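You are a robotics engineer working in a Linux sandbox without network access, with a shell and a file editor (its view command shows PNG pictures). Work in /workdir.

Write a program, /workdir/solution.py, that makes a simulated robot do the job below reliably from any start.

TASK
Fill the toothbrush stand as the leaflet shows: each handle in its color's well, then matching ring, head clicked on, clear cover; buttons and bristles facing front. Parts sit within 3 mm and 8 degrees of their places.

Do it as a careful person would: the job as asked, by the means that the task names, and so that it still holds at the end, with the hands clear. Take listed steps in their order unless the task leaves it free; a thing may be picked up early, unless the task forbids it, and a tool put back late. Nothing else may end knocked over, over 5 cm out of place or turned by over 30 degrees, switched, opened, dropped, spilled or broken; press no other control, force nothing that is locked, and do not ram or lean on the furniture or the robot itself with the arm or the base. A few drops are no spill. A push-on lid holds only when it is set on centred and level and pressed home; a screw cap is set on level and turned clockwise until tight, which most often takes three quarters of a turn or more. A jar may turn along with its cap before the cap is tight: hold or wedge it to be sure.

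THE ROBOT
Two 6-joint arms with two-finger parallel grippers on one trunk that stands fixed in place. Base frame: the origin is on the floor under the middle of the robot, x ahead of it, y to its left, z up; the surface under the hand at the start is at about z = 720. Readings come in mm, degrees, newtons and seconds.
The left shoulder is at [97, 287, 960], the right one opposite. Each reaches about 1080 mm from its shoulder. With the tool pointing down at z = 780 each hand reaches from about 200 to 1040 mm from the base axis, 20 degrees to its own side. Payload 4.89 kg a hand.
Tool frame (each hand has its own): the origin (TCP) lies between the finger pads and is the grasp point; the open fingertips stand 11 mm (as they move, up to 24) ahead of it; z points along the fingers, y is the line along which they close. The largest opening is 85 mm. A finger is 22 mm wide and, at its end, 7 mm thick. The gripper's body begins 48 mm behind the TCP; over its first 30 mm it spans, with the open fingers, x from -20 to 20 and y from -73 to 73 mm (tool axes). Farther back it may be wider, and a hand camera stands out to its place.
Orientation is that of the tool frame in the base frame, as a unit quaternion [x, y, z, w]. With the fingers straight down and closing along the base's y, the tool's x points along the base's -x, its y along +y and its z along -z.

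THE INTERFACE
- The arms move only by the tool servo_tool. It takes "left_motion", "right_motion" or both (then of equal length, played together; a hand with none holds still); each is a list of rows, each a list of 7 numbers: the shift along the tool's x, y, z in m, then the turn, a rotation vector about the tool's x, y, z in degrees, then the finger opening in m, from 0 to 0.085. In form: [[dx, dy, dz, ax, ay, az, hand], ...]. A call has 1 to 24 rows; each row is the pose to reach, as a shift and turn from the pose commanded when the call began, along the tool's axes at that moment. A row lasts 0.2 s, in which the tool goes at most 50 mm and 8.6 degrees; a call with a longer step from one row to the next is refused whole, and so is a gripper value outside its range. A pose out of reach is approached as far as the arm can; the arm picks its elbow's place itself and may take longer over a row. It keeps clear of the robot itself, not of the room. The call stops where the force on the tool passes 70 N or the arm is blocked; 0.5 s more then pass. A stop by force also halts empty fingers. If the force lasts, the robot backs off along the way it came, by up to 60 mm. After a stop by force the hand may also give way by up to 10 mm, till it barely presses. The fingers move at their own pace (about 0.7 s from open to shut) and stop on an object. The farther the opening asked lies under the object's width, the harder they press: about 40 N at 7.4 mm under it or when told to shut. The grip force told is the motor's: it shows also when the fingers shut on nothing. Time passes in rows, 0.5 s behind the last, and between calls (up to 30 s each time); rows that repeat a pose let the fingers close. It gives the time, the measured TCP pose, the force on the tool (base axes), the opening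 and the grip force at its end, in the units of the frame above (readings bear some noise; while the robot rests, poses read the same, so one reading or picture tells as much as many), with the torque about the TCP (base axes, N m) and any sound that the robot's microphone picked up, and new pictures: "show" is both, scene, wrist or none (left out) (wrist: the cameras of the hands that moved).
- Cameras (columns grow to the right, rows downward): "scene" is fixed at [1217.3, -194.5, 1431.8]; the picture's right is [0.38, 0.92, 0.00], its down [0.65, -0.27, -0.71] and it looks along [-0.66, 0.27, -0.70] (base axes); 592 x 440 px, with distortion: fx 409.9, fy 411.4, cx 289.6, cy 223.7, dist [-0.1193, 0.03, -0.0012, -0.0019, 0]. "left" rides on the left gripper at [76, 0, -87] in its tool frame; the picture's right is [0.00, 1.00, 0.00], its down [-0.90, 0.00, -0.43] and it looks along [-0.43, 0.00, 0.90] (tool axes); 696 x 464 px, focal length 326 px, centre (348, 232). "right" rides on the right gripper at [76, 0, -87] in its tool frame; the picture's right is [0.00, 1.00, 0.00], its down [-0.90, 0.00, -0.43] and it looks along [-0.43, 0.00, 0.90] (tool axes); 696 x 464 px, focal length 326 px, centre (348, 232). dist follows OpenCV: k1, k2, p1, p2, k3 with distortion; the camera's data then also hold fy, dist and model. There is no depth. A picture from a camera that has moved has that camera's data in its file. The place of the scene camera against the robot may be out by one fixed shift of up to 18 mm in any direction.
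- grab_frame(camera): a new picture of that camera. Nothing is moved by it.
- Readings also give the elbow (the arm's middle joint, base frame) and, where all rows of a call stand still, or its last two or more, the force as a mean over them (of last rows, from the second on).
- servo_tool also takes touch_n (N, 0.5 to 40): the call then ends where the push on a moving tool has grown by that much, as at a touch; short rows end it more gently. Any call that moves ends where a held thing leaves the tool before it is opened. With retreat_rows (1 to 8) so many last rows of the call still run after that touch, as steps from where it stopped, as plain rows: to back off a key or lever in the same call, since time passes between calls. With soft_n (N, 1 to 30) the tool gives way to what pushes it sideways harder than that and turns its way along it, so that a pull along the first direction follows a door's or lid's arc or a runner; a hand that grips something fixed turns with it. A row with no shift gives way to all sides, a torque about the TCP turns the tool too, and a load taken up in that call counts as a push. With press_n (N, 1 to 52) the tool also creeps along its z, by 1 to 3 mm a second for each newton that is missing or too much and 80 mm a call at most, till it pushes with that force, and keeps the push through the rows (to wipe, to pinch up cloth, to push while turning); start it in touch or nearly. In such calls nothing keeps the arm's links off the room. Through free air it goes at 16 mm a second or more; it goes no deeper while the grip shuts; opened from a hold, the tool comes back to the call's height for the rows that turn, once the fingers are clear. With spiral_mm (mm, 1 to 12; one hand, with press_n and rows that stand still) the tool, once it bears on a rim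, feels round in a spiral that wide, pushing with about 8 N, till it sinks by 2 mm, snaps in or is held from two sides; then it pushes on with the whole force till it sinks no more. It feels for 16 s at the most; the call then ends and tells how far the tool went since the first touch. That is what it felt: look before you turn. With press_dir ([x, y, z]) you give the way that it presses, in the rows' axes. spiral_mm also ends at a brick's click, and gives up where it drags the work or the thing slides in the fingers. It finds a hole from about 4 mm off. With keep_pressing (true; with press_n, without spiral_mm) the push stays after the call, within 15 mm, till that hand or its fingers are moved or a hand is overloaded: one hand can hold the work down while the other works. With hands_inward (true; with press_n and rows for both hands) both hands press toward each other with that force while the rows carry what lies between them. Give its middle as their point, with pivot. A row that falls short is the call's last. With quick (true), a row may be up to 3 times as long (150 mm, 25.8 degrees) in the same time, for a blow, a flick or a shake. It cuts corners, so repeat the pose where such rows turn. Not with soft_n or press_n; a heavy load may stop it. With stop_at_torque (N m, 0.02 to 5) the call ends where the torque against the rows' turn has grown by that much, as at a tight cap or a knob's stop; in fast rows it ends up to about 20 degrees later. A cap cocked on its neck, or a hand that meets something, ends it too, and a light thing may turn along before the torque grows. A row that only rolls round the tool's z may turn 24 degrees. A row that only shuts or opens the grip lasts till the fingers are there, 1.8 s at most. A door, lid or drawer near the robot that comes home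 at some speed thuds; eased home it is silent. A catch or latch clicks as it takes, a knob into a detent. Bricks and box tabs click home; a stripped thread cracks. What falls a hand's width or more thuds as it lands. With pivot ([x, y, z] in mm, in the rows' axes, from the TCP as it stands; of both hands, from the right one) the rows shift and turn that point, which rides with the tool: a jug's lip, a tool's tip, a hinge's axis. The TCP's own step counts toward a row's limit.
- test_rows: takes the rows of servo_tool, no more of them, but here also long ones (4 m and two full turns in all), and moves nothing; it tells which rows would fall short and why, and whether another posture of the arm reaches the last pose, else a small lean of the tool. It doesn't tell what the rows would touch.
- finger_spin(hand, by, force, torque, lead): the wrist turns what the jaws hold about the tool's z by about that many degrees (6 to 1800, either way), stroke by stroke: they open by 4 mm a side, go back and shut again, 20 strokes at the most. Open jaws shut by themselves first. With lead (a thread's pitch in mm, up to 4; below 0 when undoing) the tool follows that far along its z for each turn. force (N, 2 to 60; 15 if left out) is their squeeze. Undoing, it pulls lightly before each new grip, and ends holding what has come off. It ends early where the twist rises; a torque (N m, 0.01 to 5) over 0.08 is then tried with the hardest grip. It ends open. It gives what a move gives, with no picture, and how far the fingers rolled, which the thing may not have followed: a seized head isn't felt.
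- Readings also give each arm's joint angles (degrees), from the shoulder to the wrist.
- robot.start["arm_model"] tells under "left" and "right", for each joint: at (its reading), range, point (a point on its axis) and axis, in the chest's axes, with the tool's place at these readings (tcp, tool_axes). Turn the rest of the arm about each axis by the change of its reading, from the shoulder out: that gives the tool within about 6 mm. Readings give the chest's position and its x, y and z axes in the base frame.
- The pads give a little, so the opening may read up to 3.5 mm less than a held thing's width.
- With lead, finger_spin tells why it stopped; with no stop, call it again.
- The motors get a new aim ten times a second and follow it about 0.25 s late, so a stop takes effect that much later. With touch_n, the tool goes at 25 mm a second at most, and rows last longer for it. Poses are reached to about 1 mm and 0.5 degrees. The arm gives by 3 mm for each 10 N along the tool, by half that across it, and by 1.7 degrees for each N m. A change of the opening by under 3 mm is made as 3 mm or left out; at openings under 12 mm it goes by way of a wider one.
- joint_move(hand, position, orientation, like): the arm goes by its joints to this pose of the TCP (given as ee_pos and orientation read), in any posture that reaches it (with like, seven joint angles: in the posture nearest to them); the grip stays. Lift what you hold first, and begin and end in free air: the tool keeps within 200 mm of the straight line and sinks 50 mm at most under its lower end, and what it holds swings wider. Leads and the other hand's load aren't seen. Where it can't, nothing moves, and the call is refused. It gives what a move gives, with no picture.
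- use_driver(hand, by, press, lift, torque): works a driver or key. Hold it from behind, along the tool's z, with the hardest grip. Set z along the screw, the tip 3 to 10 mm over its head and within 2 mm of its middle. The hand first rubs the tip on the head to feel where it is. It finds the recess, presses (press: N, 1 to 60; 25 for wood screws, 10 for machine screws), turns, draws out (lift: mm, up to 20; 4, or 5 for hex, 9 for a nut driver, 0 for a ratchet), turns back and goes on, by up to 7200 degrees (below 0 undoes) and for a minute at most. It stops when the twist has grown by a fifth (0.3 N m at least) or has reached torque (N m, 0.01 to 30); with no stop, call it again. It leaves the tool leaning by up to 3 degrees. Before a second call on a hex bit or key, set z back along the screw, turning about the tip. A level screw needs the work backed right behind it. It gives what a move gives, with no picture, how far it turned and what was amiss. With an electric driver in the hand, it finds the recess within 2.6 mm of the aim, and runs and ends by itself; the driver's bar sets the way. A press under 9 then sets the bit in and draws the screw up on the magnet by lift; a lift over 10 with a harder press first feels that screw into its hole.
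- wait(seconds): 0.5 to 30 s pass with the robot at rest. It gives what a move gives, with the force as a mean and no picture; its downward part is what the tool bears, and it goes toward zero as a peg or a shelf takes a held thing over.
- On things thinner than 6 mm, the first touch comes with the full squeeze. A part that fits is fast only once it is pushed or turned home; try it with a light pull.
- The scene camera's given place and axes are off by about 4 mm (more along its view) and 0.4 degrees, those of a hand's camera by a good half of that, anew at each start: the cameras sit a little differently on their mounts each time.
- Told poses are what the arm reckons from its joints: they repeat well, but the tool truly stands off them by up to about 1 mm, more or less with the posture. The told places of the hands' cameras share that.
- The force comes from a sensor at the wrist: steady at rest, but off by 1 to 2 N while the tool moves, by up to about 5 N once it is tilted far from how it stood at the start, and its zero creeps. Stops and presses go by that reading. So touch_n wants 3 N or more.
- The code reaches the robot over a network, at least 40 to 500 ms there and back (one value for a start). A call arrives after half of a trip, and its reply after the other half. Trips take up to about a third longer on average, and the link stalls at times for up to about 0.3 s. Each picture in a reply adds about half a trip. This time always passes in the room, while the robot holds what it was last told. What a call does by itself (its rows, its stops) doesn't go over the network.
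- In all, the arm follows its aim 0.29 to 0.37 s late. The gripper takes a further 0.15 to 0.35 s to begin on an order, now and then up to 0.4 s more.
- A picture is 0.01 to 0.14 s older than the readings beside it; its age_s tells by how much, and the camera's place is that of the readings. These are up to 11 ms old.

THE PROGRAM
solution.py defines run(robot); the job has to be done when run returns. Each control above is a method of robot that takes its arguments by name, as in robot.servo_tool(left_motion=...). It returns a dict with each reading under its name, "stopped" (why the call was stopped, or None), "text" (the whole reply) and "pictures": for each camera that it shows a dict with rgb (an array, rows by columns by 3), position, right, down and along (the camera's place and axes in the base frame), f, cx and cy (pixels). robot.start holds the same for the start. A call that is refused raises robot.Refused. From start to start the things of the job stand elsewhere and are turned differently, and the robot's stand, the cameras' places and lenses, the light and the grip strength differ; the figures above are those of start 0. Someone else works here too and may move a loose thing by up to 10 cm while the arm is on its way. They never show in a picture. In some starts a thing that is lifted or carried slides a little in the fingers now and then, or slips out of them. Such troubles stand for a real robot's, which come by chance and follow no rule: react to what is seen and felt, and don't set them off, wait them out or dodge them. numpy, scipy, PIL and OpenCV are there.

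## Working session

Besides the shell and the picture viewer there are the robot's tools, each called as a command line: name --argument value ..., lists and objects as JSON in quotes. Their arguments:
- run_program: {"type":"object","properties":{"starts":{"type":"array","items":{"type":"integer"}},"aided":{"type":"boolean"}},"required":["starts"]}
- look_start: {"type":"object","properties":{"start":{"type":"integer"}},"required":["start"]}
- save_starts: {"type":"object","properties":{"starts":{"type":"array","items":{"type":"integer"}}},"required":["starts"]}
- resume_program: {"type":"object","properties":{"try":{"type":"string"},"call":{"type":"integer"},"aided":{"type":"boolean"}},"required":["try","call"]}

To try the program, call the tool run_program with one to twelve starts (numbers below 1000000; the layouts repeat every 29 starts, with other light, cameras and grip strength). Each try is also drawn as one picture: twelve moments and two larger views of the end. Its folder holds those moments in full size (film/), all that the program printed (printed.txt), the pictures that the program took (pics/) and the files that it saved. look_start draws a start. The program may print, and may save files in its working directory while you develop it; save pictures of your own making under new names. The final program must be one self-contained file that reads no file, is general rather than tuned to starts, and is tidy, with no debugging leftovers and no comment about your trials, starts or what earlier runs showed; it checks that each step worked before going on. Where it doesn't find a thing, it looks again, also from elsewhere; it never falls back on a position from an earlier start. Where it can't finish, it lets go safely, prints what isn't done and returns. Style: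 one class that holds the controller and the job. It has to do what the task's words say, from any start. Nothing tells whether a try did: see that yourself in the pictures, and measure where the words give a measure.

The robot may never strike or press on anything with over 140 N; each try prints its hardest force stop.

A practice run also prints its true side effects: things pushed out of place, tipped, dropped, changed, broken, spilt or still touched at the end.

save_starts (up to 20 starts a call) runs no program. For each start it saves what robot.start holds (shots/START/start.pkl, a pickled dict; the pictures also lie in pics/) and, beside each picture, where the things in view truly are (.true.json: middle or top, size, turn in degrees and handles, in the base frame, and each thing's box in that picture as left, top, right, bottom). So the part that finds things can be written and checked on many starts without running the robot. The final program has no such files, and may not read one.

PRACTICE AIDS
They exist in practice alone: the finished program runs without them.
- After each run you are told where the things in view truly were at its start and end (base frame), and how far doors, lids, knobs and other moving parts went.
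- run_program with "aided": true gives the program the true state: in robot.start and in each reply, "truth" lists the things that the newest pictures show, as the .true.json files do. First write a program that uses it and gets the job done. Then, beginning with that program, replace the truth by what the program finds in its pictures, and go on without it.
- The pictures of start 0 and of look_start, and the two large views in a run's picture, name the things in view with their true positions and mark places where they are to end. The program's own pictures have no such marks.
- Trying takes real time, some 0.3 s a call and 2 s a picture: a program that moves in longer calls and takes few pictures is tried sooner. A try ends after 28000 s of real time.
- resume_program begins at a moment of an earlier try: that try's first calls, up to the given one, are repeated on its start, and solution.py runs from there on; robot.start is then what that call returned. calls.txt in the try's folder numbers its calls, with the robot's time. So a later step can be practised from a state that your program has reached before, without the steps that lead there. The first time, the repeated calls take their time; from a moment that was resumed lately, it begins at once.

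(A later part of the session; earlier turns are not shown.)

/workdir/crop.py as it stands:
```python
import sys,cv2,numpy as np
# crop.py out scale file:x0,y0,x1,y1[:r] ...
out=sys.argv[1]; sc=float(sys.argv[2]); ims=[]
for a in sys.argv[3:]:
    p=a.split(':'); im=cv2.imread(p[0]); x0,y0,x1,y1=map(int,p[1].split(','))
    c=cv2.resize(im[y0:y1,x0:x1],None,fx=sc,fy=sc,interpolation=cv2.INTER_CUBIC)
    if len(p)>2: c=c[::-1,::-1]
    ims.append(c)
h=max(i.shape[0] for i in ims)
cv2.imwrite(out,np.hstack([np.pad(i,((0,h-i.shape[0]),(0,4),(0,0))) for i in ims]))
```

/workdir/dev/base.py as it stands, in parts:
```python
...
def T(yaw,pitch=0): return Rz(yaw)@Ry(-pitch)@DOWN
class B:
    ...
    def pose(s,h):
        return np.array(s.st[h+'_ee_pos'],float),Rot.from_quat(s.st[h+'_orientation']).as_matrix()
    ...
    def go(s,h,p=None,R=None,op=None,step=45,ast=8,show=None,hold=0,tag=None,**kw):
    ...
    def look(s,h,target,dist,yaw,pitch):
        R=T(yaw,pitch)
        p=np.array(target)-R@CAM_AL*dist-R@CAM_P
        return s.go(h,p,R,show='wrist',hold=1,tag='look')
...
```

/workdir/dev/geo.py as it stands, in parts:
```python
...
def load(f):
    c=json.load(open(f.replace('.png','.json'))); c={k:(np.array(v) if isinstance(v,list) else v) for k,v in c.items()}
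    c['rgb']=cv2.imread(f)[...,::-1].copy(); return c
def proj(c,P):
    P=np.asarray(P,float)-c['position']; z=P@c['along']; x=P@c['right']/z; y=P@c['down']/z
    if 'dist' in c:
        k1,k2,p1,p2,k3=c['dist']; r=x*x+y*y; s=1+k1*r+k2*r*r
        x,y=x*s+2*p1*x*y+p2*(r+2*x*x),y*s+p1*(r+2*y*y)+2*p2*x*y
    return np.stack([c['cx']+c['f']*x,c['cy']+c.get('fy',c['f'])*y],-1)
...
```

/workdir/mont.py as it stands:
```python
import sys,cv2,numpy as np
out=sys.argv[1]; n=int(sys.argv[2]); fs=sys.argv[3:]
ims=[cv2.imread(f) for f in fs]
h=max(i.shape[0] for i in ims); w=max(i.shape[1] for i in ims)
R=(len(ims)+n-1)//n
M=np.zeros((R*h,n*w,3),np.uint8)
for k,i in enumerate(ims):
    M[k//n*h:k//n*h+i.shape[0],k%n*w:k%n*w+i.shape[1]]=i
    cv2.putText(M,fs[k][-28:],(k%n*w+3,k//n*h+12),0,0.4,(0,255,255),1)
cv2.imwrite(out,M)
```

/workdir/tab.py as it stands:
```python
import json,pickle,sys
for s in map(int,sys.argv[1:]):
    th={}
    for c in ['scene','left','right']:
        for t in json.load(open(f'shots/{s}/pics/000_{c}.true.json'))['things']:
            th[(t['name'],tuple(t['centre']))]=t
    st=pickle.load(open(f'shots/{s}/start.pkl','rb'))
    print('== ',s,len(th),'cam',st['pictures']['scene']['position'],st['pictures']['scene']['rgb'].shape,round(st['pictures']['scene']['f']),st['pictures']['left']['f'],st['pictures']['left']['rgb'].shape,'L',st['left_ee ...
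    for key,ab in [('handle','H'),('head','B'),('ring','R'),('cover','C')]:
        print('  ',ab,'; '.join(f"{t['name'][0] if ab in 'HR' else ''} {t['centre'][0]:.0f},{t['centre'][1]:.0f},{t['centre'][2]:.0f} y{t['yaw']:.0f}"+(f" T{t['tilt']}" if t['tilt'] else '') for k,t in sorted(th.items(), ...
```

View /tmp/c.png

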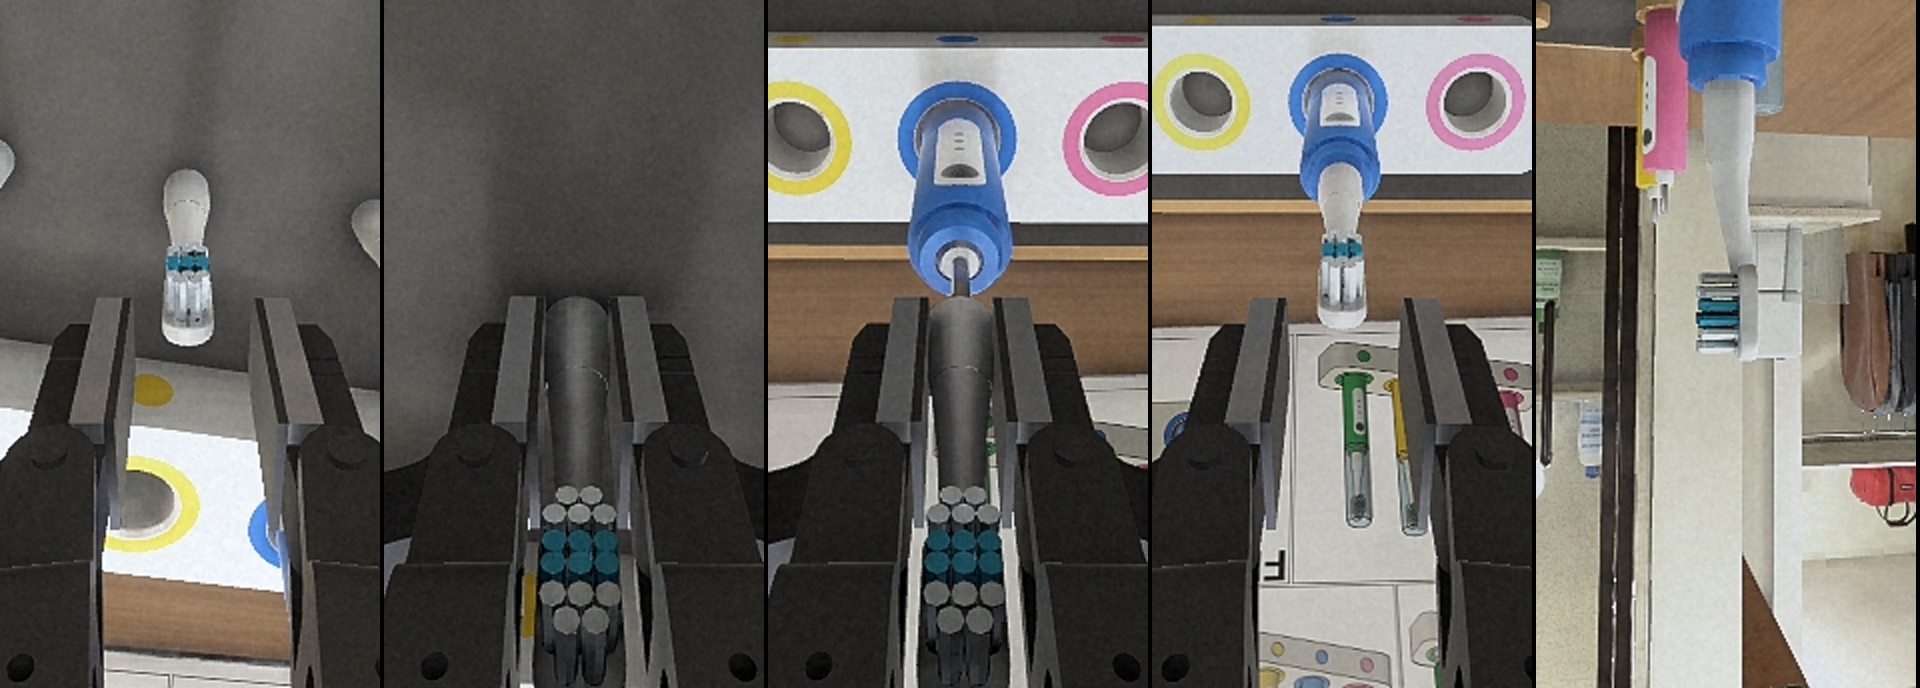

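```bash
cd /workdir
cat dev/base.py > solution.py; cat >> solution.py <<'E'
def run(robot):
    b=B(robot); h='right'; Z=np.array([0,0,1.])
    b.go(h,[500,-150,1100],T(90))
    b.go('left',[500,250,1150],T(-90,30))
    b.look('left',[500,-150,1150],330,-90,64.5)
    for op in (85,50,35,27,20,14):
        b.go(h,op=op); robot.grab_frame(camera='left')
    b.go(h,R=T(0),op=27,hold=1,tag='side');robot.grab_frame(camera='left')
    b.go(h,R=T(-90),hold=1,tag='back');robot.grab_frame(camera='left')
    b.go(h,[480,-200,1000],T(0),op=85)
    for p,yaw in (([483,-263,724],45),([548,-251,724],45)):
        R=T(yaw,35); 
        b.go(h,np.array(p)+[-30,-30,150],R)
        b.go(h,np.array(p)+[0,0,45],R,show='wrist',hold=1,tag='ring')
        b.go(h,np.array(p)+[0,0,20],T(yaw),show='wrist',hold=1,tag='ring')
        b.go(h,np.array(p)+[0,0,150])
E
```

```text
(no output)
```

run_program --starts '[3]' --aided true

```text
start 3: the program ran to its end; ended at 40 s after 28 calls; force stops 0; side effects: none; picture: runs/010_start3/film.png
truly, at the start (base frame, mm): pink sonic handle middle [880.0, -32.0, 803.0], turned -30.0 degrees; pink name ring middle [548.0, -251.0, 724.0], turned 79.0 degrees; brush cover middle [446.0, -160.0, 775.0], turned 20.0 degrees; blue sonic handle middle [480.0, -32.0, 803.0], turned 40.0 degrees; blue name ring middle [875.0, -218.0, 736.0], turned -26.0 degrees; brush cover middle [374.0, -181.0, 775.0], turned 150.0 degrees; yellow sonic handle middle [955.0, -32.0, 803.0], turned 60.0 degrees; yellow name ring middle [483.0, -263.0, 724.0], turned -148.0 degrees; brush cover middle [955.0, -174.0, 775.0], turned 29.0 degrees; green sonic handle middle [405.0, -32.0, 803.0], turned -55.0 degrees; green name ring middle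 [815.0, -187.0, 736.0], turned 0.0 degrees; brush cover middle [803.0, 29.0, 775.0], turned -98.0 degrees; sonic brush head middle [590.0, -137.0, 768.0], turned 25.0 degrees; sonic brush head middle [650.0, -137.0, 768.0], turned -40.0 degrees; sonic brush head middle [710.0, -138.0, 768.0], turned 10.0 degrees; sonic brush head middle [770.0, -137.0, 768.0], turned 55.0 degrees
truly, at the end (base frame, mm): pink sonic handle middle [880.0, -32.0, 803.0], turned -30.0 degrees; pink name ring middle [548.0, -251.0, 724.0], turned 79.0 degrees; brush cover middle [446.0, -160.0, 775.0], turned 20.0 degrees; blue sonic handle middle [480.0, -32.0, 803.0], turned 40.0 degrees; blue name ring middle [875.0, -218.0, 736.0], turned -26.0 degrees; brush cover middle [374.0, -181.0, 775.0], turned 150.0 degrees; yellow sonic handle middle [955.0, -32.0, 803.0], turned 60.0 degrees; yellow name ring middle [483.0, -263.0, 724.0], turned -148.0 degrees; brush cover middle [955.0, -174.0, 775.0], turned 29.0 degrees; green sonic handle middle [405.0, -32.0, 803.0], turned -55.0 degrees; green name ring middle [815.0, -187.0, 736.0], turned 0.0 degrees; brush cover middle [803.0, 29.0, 775.0], turned -98.0 degrees; sonic brush head middle [590.0, -137.0, 768.0], turned 25.0 degrees; sonic brush head middle [650.0, -137.0, 768.0], turned -40.0 degrees; sonic brush head middle [710.0, -138.0, 768.0], turned 10.0 degrees; sonic brush head middle [770.0, -137.0, 768.0], turned 55.0 degrees
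look t 8.2 p [ 499.9   68.9 1182. ] err [-0.1  0.1  0.6] aerr [-0.  -0.2  0.1] F [-1.0, 0.2, 2.0] w 85.2 0.2 []
side t 19.7 p [ 499.5 -150.2 1099.9] err [-0.5 -0.2 -0.1] aerr [ 0.1  0.3 -0.2] F [0.0, 0.2, -0.1] w 27.1 0.1 []
back t 23.1 p [ 499.5 -150.1 1099.9] err [-0.5 -0.1 -0.1] aerr [0.1 0.2 0.3] F [0.3, -0.3, -0.2] w 27.1 0.0 []
ring t 30.1 p [ 482.3 -263.2  769. ] err [-0.7 -0.2  0. ] aerr [0.  0.3 0.2] F [-3.1, 0.2, 0.2] w 85.2 0.1 []
ring t 32.1 p [ 483.  -262.9  744.8] err [0.  0.1 0.8] aerr [-0.1 -0.   0.1] F [-0.1, 0.1, -0.1] w 85.2 0.0 []
ring t 36.7 p [ 547.9 -250.8  768.9] err [-0.1  0.2 -0.1] aerr [-0.  -0.   0.1] F [-2.7, 0.7, -0.1] w 85.2 0.0 []
ring t 38.6 p [ 547.5 -250.8  744.5] err [-0.5  0.2  0.5] aerr [0.1 0.1 0.1] F [-0.5, -0.2, 0.1] w 85.2 0.0 []
```

```bash
cd /workdir; cat > /tmp/a.py <<'E'
import sys,glob; sys.path.insert(0,'/workdir/dev')
from geo import *
fs=sorted(glob.glob('runs/010_start3/pics/*left.png'))[2:]
ims=[];s=2
for f in [fs[i] for i in (0,2,4,5,6,7)]:
    c=load(f); 
    X,Z=np.meshgrid(np.arange(-120,120,1/s),np.arange(190,-40,-1/s))
    uv=proj(c,np.stack([499.6+X,0*X-150,1100+Z],-1)).astype(np.float32)
    o=cv2.remap(c['rgb'],uv[...,0],uv[...,1],cv2.INTER_CUBIC); o=(255*(o/255.)**.55).astype(np.uint8)
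    g=o.copy()
    for x in range(-120,120,20): cv2.line(g,((x+120)*s,0),((x+120)*s,999),(255,0,0),1); cv2.putText(o,str(x),((x+120)*s-8,455),0,.35,(0,0,255))
    for z in range(-20,190,20): cv2.line(g,(0,(190-z)*s),(999,(190-z)*s),(255,0,0),1); cv2.putText(o,str(z),(0,(190-z)*s),0,.35,(0,0,255))
    ims.append(cv2.addWeighted(o,.7,g,.3,0))
cv2.imwrite('/tmp/o.png',np.vstack([np.hstack(ims[:3]),np.hstack(ims[3:])])[...,::-1])
E
python3 /tmp/a.py; p=runs/010_start3/pics; set -- $(ls $p/*right.png | tail -4); python3 crop.py /tmp/c.png 5 $1:310,130,390,220:r $3:310,130,390,220:r $2:310,260,390,350:r $4:310,260,390,350:r
```

```text
(no output)
```

View /tmp/o.png

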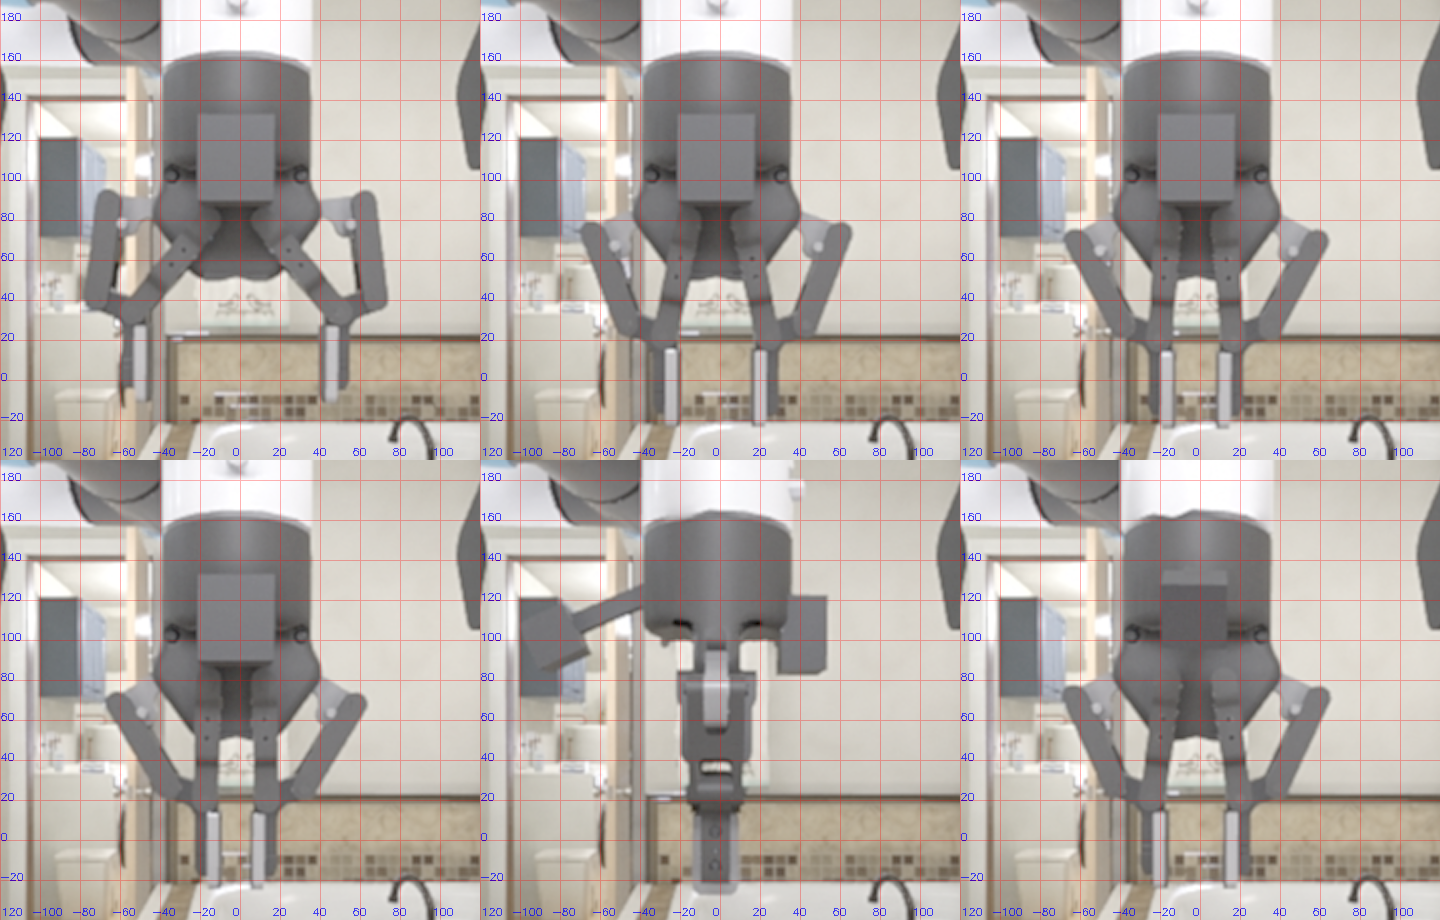

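View /tmp/c.png

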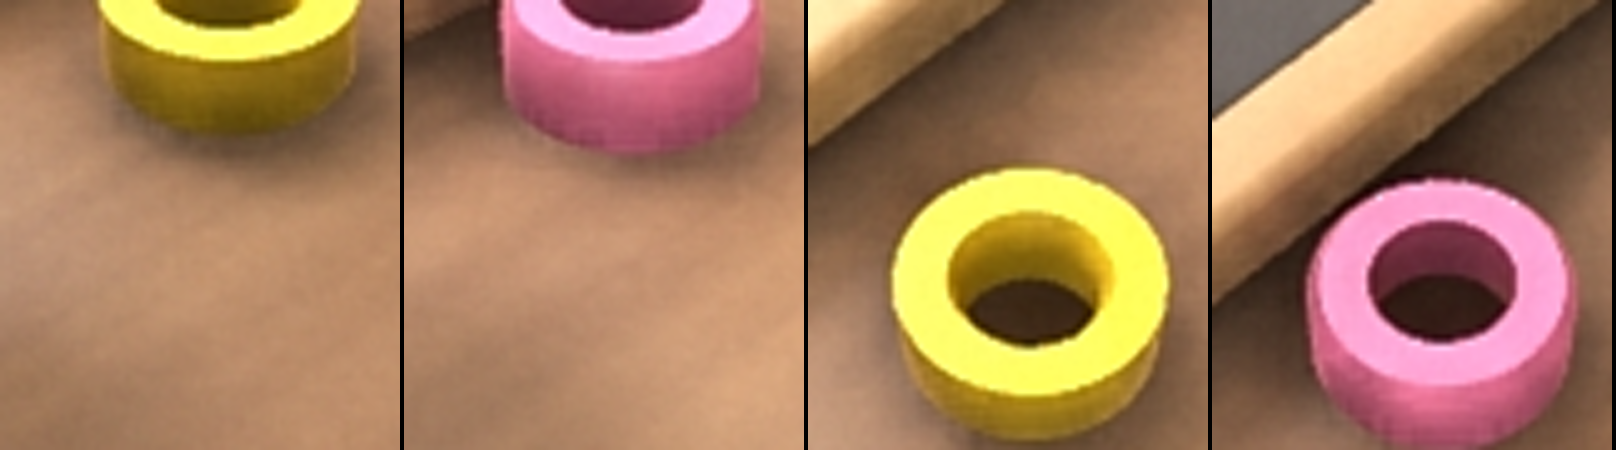

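```bash
cd /workdir
python3 - <<'E'
import json,glob
seen=set()
for f in sorted(glob.glob('/workdir/shots/*/pics/*.true.json')):
    for t in json.load(open(f))['things']:
        if not any(k in t['name'] for k in('handle','ring','cover','head')):
            k=(f.split('/')[3],t['name'])
            if k not in seen: seen.add(k); print(k,{a:b for a,b in t.items() if a not in('box','name')})
E
python3 mont.py /tmp/m.png 4 shots/{4,9,11,13,17,20,21,22,23,25,26,28}/pics/000_scene.png; python3 -c "
import cv2;i=cv2.imread('/tmp/m.png');cv2.imwrite('/tmp/m.png',cv2.resize(i,None,fx=.8,fy=.8,interpolation=cv2.INTER_AREA))"
```

```text
('22', 'leaflet') {'centre': [688.0, 329.0, 853.0], 'size': [420.0, 193.0, 265.0], 'yaw': -2.0, 'tilt': 0, 'foot_top_z': [720.0, 985.0]}
('23', 'leaflet') {'centre': [766.0, 412.0, 853.0], 'size': [420.0, 193.0, 265.0], 'yaw': 19.0, 'tilt': 0, 'foot_top_z': [720.0, 985.0]}
('26', 'leaflet') {'centre': [604.0, 306.0, 853.0], 'size': [420.0, 193.0, 265.0], 'yaw': 15.0, 'tilt': 0, 'foot_top_z': [720.0, 985.0]}
```

View /tmp/m.png

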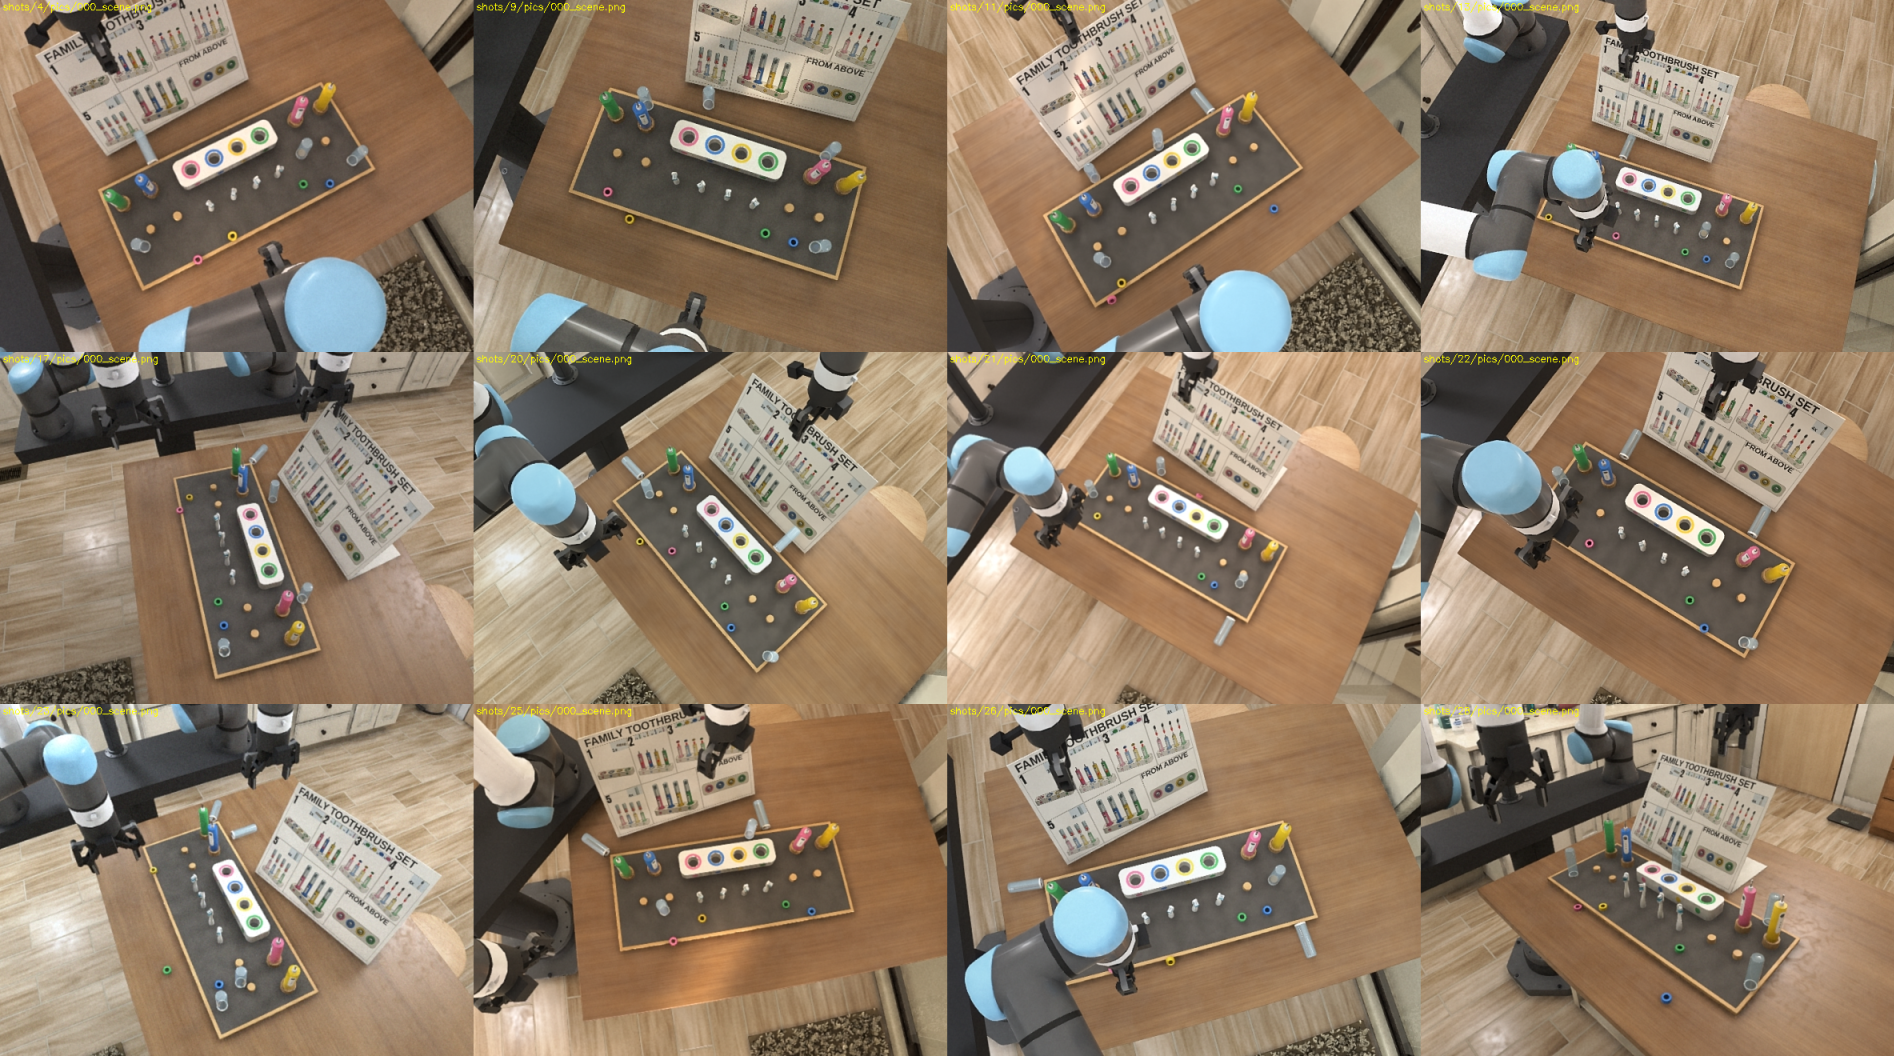

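```bash
cd /workdir; df -h . | tail -1
cat > /tmp/a.py <<'E'
import sys; sys.path.insert(0,'/workdir/dev')
from geo import *
c0=load('shots/0/pics/000_scene.png'); c2=load('shots/2/pics/000_scene.png'); c17=load('shots/17/pics/000_scene.png'); c25=load('shots/25/pics/000_scene.png')
ims=[]
for c in (c2,c17,load('shots/23/pics/000_scene.png')):
    im=cv2.resize(c['rgb'][:220,:400],None,fx=1.6,fy=1.6); im=(255*(im/255.)**.6).astype(np.uint8)
    for z in (800,740):
        P=np.array([[150,-520,z],[150,520,z],[-30,520,z],[-30,-520,z],[150,-520,z]],float)
        P=np.concatenate([np.linspace(a,b,10) for a,b in zip(P,P[1:])])
        cv2.polylines(im,[(proj(c,P)*1.6).astype(np.int32)],False,(255,0,0),1)
    ims.append(im)
cv2.imwrite('/tmp/o.png',np.hstack(ims)[...,::-1])
E
python3 /tmp/a.py
```

```text
/dev/vda        252G  1.7G   80G   2% /
```

View /tmp/o.png

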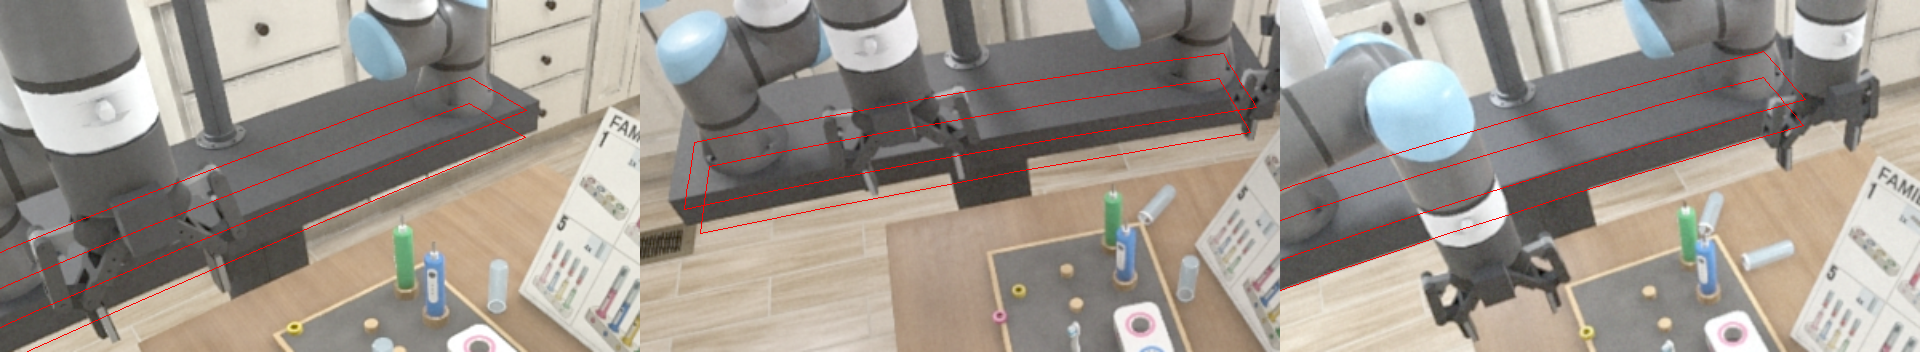

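```bash
mkdir -p /workdir/src; cd /workdir; cat > src/00_head.py <<'E'
"""Fills the toothbrush stand: handles, name rings, brush heads and clear covers.

Lengths are in mm and angles in degrees. Every part is a body of revolution, given by the
middle of its foot, its axis (from foot to top) and, where it has one, its front.
"""
from types import SimpleNamespace as Record

import cv2
import numpy as np
from scipy import ndimage
from scipy.optimize import least_squares
from scipy.spatial.transform import Rotation

UP = np.array([0.0, 0.0, 1.0])
ARMS = ("right", "left")

# The robot: link lengths, and the least and greatest value of each joint that is used.
UPPER_ARM, FOREARM, WRIST_OFFSET, WRIST_LINK, TOOL_LENGTH = 425.0, 392.2, 133.7, 100.0, 242.0
INWARD = {"right": 1.0, "left": -1.0}
JOINT_LOW = np.array([-110.0, -60.0, 14.0, -60.0, 18.0, -168.0])
JOINT_HIGH = np.array([110.0, 105.0, 156.0, 88.0, 162.0, 168.0])
CAMERA_PLACE = np.array([76.0, 0.0, -87.0])

# The stand and its board. Heights count from the stand's top, places from its middle.
ROUGH_TABLE = 720.0
MAT, TABLE, WELL_FLOOR = -34.0, -46.0, -28.0
COLOURS = ("pink", "blue", "yellow", "green")
WELL_X = dict(zip(COLOURS, (-93.0, -31.0, 31.0, 93.0)))
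BAND_INNER, BAND_OUTER = 16.35, 22.3
BOARD_MIDDLE, BOARD_HALF = np.array([0.0, -65.0]), np.array([320.0, 135.0])
CUPS = [(x, 5.0) for x in (-275.0, -200.0, 200.0, 275.0)]
PEGS = [(x, -80.0) for x in (-240.0, -170.0, 170.0, 240.0)]
LEAFLET_WIDTH, LEAFLET_LENGTH, LEAFLET_LEAN = 420.0, 305.0, 30.0

# Colours as (log red/green, log yellow/blue).
TINTS = {"pink": (0.65, 0.0), "blue": (-0.65, -0.85), "yellow": (0.13, 1.3), "green": (-0.8, 0.1)}

E
cat > src/10_geom.py <<'E'

# ---------------------------------------------------------------- geometry

def unit(v):
    v = np.asarray(v, float)
    return v / np.maximum(np.linalg.norm(v, axis=-1, keepdims=True), 1e-9)


def dot(a, b):
    return np.sum(a * b, axis=-1)


def level(heading):
    """The horizontal unit vector with this heading."""
    a = np.radians(heading)
    return np.stack([np.cos(a), np.sin(a), np.zeros_like(a)], -1)


def heading_of(v):
    return np.degrees(np.arctan2(v[..., 1], v[..., 0]))


def wrap(angle):
    return (angle + 180.0) % 360.0 - 180.0


def angle_between(a, b):
    return np.degrees(np.arccos(np.clip(dot(unit(a), unit(b)), -1, 1)))


def turn(vector):
    """The rotation matrix of a rotation vector."""
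    return Rotation.from_rotvec(vector, degrees=True).as_matrix()


def turn_between(start, end):
    """The rotation vector from one orientation to another, in the axes of the first."""
    return Rotation.from_matrix(start.T @ end).as_rotvec(degrees=True)


def frame_of(axis, front=None):
    """Axes whose z is this axis and whose x lies toward front."""
    if front is None:
        front = np.array([1.0, 0.0, 0.0]) if abs(axis[2]) > 0.7 else UP
    side = unit(np.cross(axis, front))
    return np.stack([np.cross(side, axis), side, axis], -1)


def pointing(heading, tilt=0.0):
    """The tool pointing down, leant toward a heading, with its camera on the trailing side."""
    ahead, t = level(heading), np.radians(tilt)
    return frame_of(np.sin(t) * ahead - np.cos(t) * UP, -np.cos(t) * ahead - np.sin(t) * UP)


def rod(start, axis, length, radius):
    return Record(middle=start + axis * length / 2, axes=frame_of(axis),
                  half=np.array([radius, radius, length / 2]), round=True)


def box(middle, axes, half):
    return Record(middle=np.asarray(middle, float), axes=axes, half=np.asarray(half, float),
                  round=False)


def distance_to(solid, points):
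    local = np.abs((points - solid.middle) @ solid.axes)
    if solid.round:
        local = np.stack([np.hypot(local[..., 0], local[..., 1]), local[..., 2]], -1)
    over = local - solid.half[-local.shape[-1]:]
    return np.linalg.norm(np.maximum(over, 0), axis=-1) + np.minimum(over.max(-1), 0)


def least_gap(centres, radii, solids, enough):
    """For each set of balls, how far it stays from the solids, up to what is enough."""
    gaps = np.full(len(centres), float(enough))
    low = (centres - radii[:, None]).min(1) - enough
    high = (centres + radii[:, None]).max(1) + enough
    for solid in solids:
        extent = np.abs(solid.axes) @ solid.half
        near = ((low < solid.middle + extent) & (high > solid.middle - extent)).all(1)
        if near.any():
            gaps[near] = np.minimum(gaps[near], (distance_to(solid, centres[near]) - radii).min(1))
    return gaps


# ---------------------------------------------------------------- the robot's shape

def arm_chain(base, inward, joints):
    """Elbow, the three wrist points and the tool's pose for rows of joint values.

    The values: the arm's heading, shoulder, elbow, the wrist's rise, its swing and its roll.
    """
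    _, shoulder, bend, rise, swing, roll = np.radians(joints).T[..., None]
    ahead, left = level(joints[:, 0]), level(joints[:, 0] + 90)
    elbow = base + UPPER_ARM * (np.sin(shoulder) * ahead + np.cos(shoulder) * UP)
    first = elbow + FOREARM * (np.sin(shoulder + bend) * ahead + np.cos(shoulder + bend) * UP)
    second = first + inward * WRIST_OFFSET * left
    link = np.cos(rise) * ahead + np.sin(rise) * UP
    third = second + WRIST_LINK * link
    z = np.cos(swing) * left + np.sin(swing) * np.cross(link, left) * -1
    x = -np.cos(roll) * link + np.sin(roll) * np.cross(z, link)
    return Record(elbow=elbow, first=first, second=second, third=third, left=left, link=link,
                  position=third + TOOL_LENGTH * z, axes=np.stack([x, np.cross(z, x), z], -1))


def arm_joints(base, inward, positions, axes):
    """Joint values for rows of tool poses; NaN where a pose is out of reach."""
    x, z = axes[..., 0], axes[..., 2]
    third = positions - TOOL_LENGTH * z - base
    with np.errstate(invalid="ignore"):
        out = np.hypot(third[:, 0], third[:, 1])
        heading = heading_of(third) - inward * np.degrees(np.arcsin(WRIST_OFFSET / out))
        ahead, left = level(heading), level(heading + 90)
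        link = unit(np.cross(z, left))
        first = third - WRIST_LINK * link
        far, high = dot(first, ahead), first[:, 2]
        bend = np.arccos((far ** 2 + high ** 2 - UPPER_ARM ** 2 - FOREARM ** 2)
                         / (2 * UPPER_ARM * FOREARM))
    shoulder = np.arctan2(far, high) - np.arctan2(FOREARM * np.sin(bend),
                                                  UPPER_ARM + FOREARM * np.cos(bend))
    rise = np.arctan2(link[:, 2], dot(link, ahead))
    swing = np.arccos(np.clip(dot(z, left), -1, 1))
    roll = np.arctan2(dot(x, np.cross(z, link)), -dot(x, link))
    return np.column_stack([heading, np.degrees([shoulder, bend, rise, swing, roll]).T])


def fingertip(opening):
    """How far the fingertips stand ahead of the TCP."""
    return np.sqrt(57.1 ** 2 - (opening / 2 - 4.9) ** 2) - 32.0


def hand_balls(opening):
    """The hand as balls in the tool frame: rows of x, y, z, radius and safety margin."""
    tip, pad = fingertip(opening), opening / 2
    swing = np.radians(41.2) - np.arcsin((pad - 4.9) / 57.1)
    knuckle = (30.6 + 31.5 * np.cos(swing) + 3.8 * np.sin(swing),
               -83.5 + 31.5 * np.sin(swing) - 3.8 * np.cos(swing))
    links = [((pad + 3.5, tip - 3.5), (pad + 3.5, tip - 34), 6, (-7.5, 0, 7.5), 3.5, 0.5),
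             ((pad + 7, tip - 9), (pad + 7, tip - 36), 4, (-3, 3), 4.5, 0.5),
             ((pad + 9, tip - 44), (pad + 16, tip - 49), 2, (-7, 7), 7, 1.5),
             ((pad + 24.5, tip - 50), knuckle, 6, (-10.5, 0, 10.5), 6.5, 1.5),
             ((pad + 7.8, tip - 52), (12.7, -77), 3, (-13, 13), 6, 1.5),
             ((8, -65), (28, -80), 3, (0,), 14, 1.5),
             ((45, -80), (45, -80), 1, (0,), 13, 3),
             ((24, -112), (24, -112), 1, (-12, 12), 13, 4)]
    balls = [(x, side * y, z, radius, margin)
             for start, end, count, across, radius, margin in links
             for y, z in np.linspace(start, end, count) for x in across for side in (-1, 1)]
    balls += [(0, 0, z, 41, 4) for z in (-135, -170, -205)]
    balls += [(82, 0, -104, 23, 4), (50, 0, -116, 12, 4), (24, 0, -112, 14, 4),
              (-42, 0, -100, 25, 4)]
    return np.array(balls, float)


def arm_balls(chain, inward):
    """Centres and radii (with their margin) of balls along the forearm and the wrist."""
    z, inner = chain.axes[..., 2], inward * chain.left
    centres = [chain.elbow + t * (chain.first - chain.elbow) for t in np.linspace(0, 0.85, 7)]
    centres += [chain.first + s * inner for s in (-25, 25, 75)]
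    centres += [chain.second + s * chain.link for s in (-25, 15, 55)]
    centres += [chain.third + s * z for s in (-25, 10)]
    return np.stack(centres, 1), np.array([75, 66, 60, 58, 58, 58, 58] + [57] * 8, float)

E
cat > /tmp/a.py <<'E'
exec(open('/workdir/src/00_head.py').read()+open('/workdir/src/10_geom.py').read())
np.set_printoptions(precision=2,suppress=True)
R=Rotation.from_quat([0.675, -0.674, -0.212, -0.212]).as_matrix()
b=np.array([60,-420,960.]); q=arm_joints(b,1,np.array([[678.0, 135.5, 996.3]]),R[None]); print(q,'want 23.6 38.6 69.8 15.6 58.3 +62.1')
c=arm_chain(b,1,q); print(c.position,c.elbow,abs(c.axes[0]-R).max()); print(pointing(90,35)-R)
b=np.array([60,420,960.]); q=arm_joints(b,-1,np.array([[613,433.4,1001.6]]),pointing(0)[None]); print(q); c=arm_chain(b,-1,q); print(c.position,c.axes,len(hand_balls(30)))
E
python3 /tmp/a.py
```

```text
[[23.68 38.62 69.85 15.62 58.39 61.96]] want 23.6 38.6 69.8 15.6 58.3 +62.1
[[678.  135.5 996.3]] [[ 302.91 -313.47 1292.07]] 2.220446049250313e-16
[[-0. -0.  0.]
 [ 0.  0.  0.]
 [-0.  0.  0.]]
[[ 15.38   9.32 100.94   0.    90.   -15.38]]
[[ 613.   433.4 1001.6]] [[[-1.  0. -0.]
  [ 0.  1.  0.]
  [ 0.  0. -1.]]] 127
```

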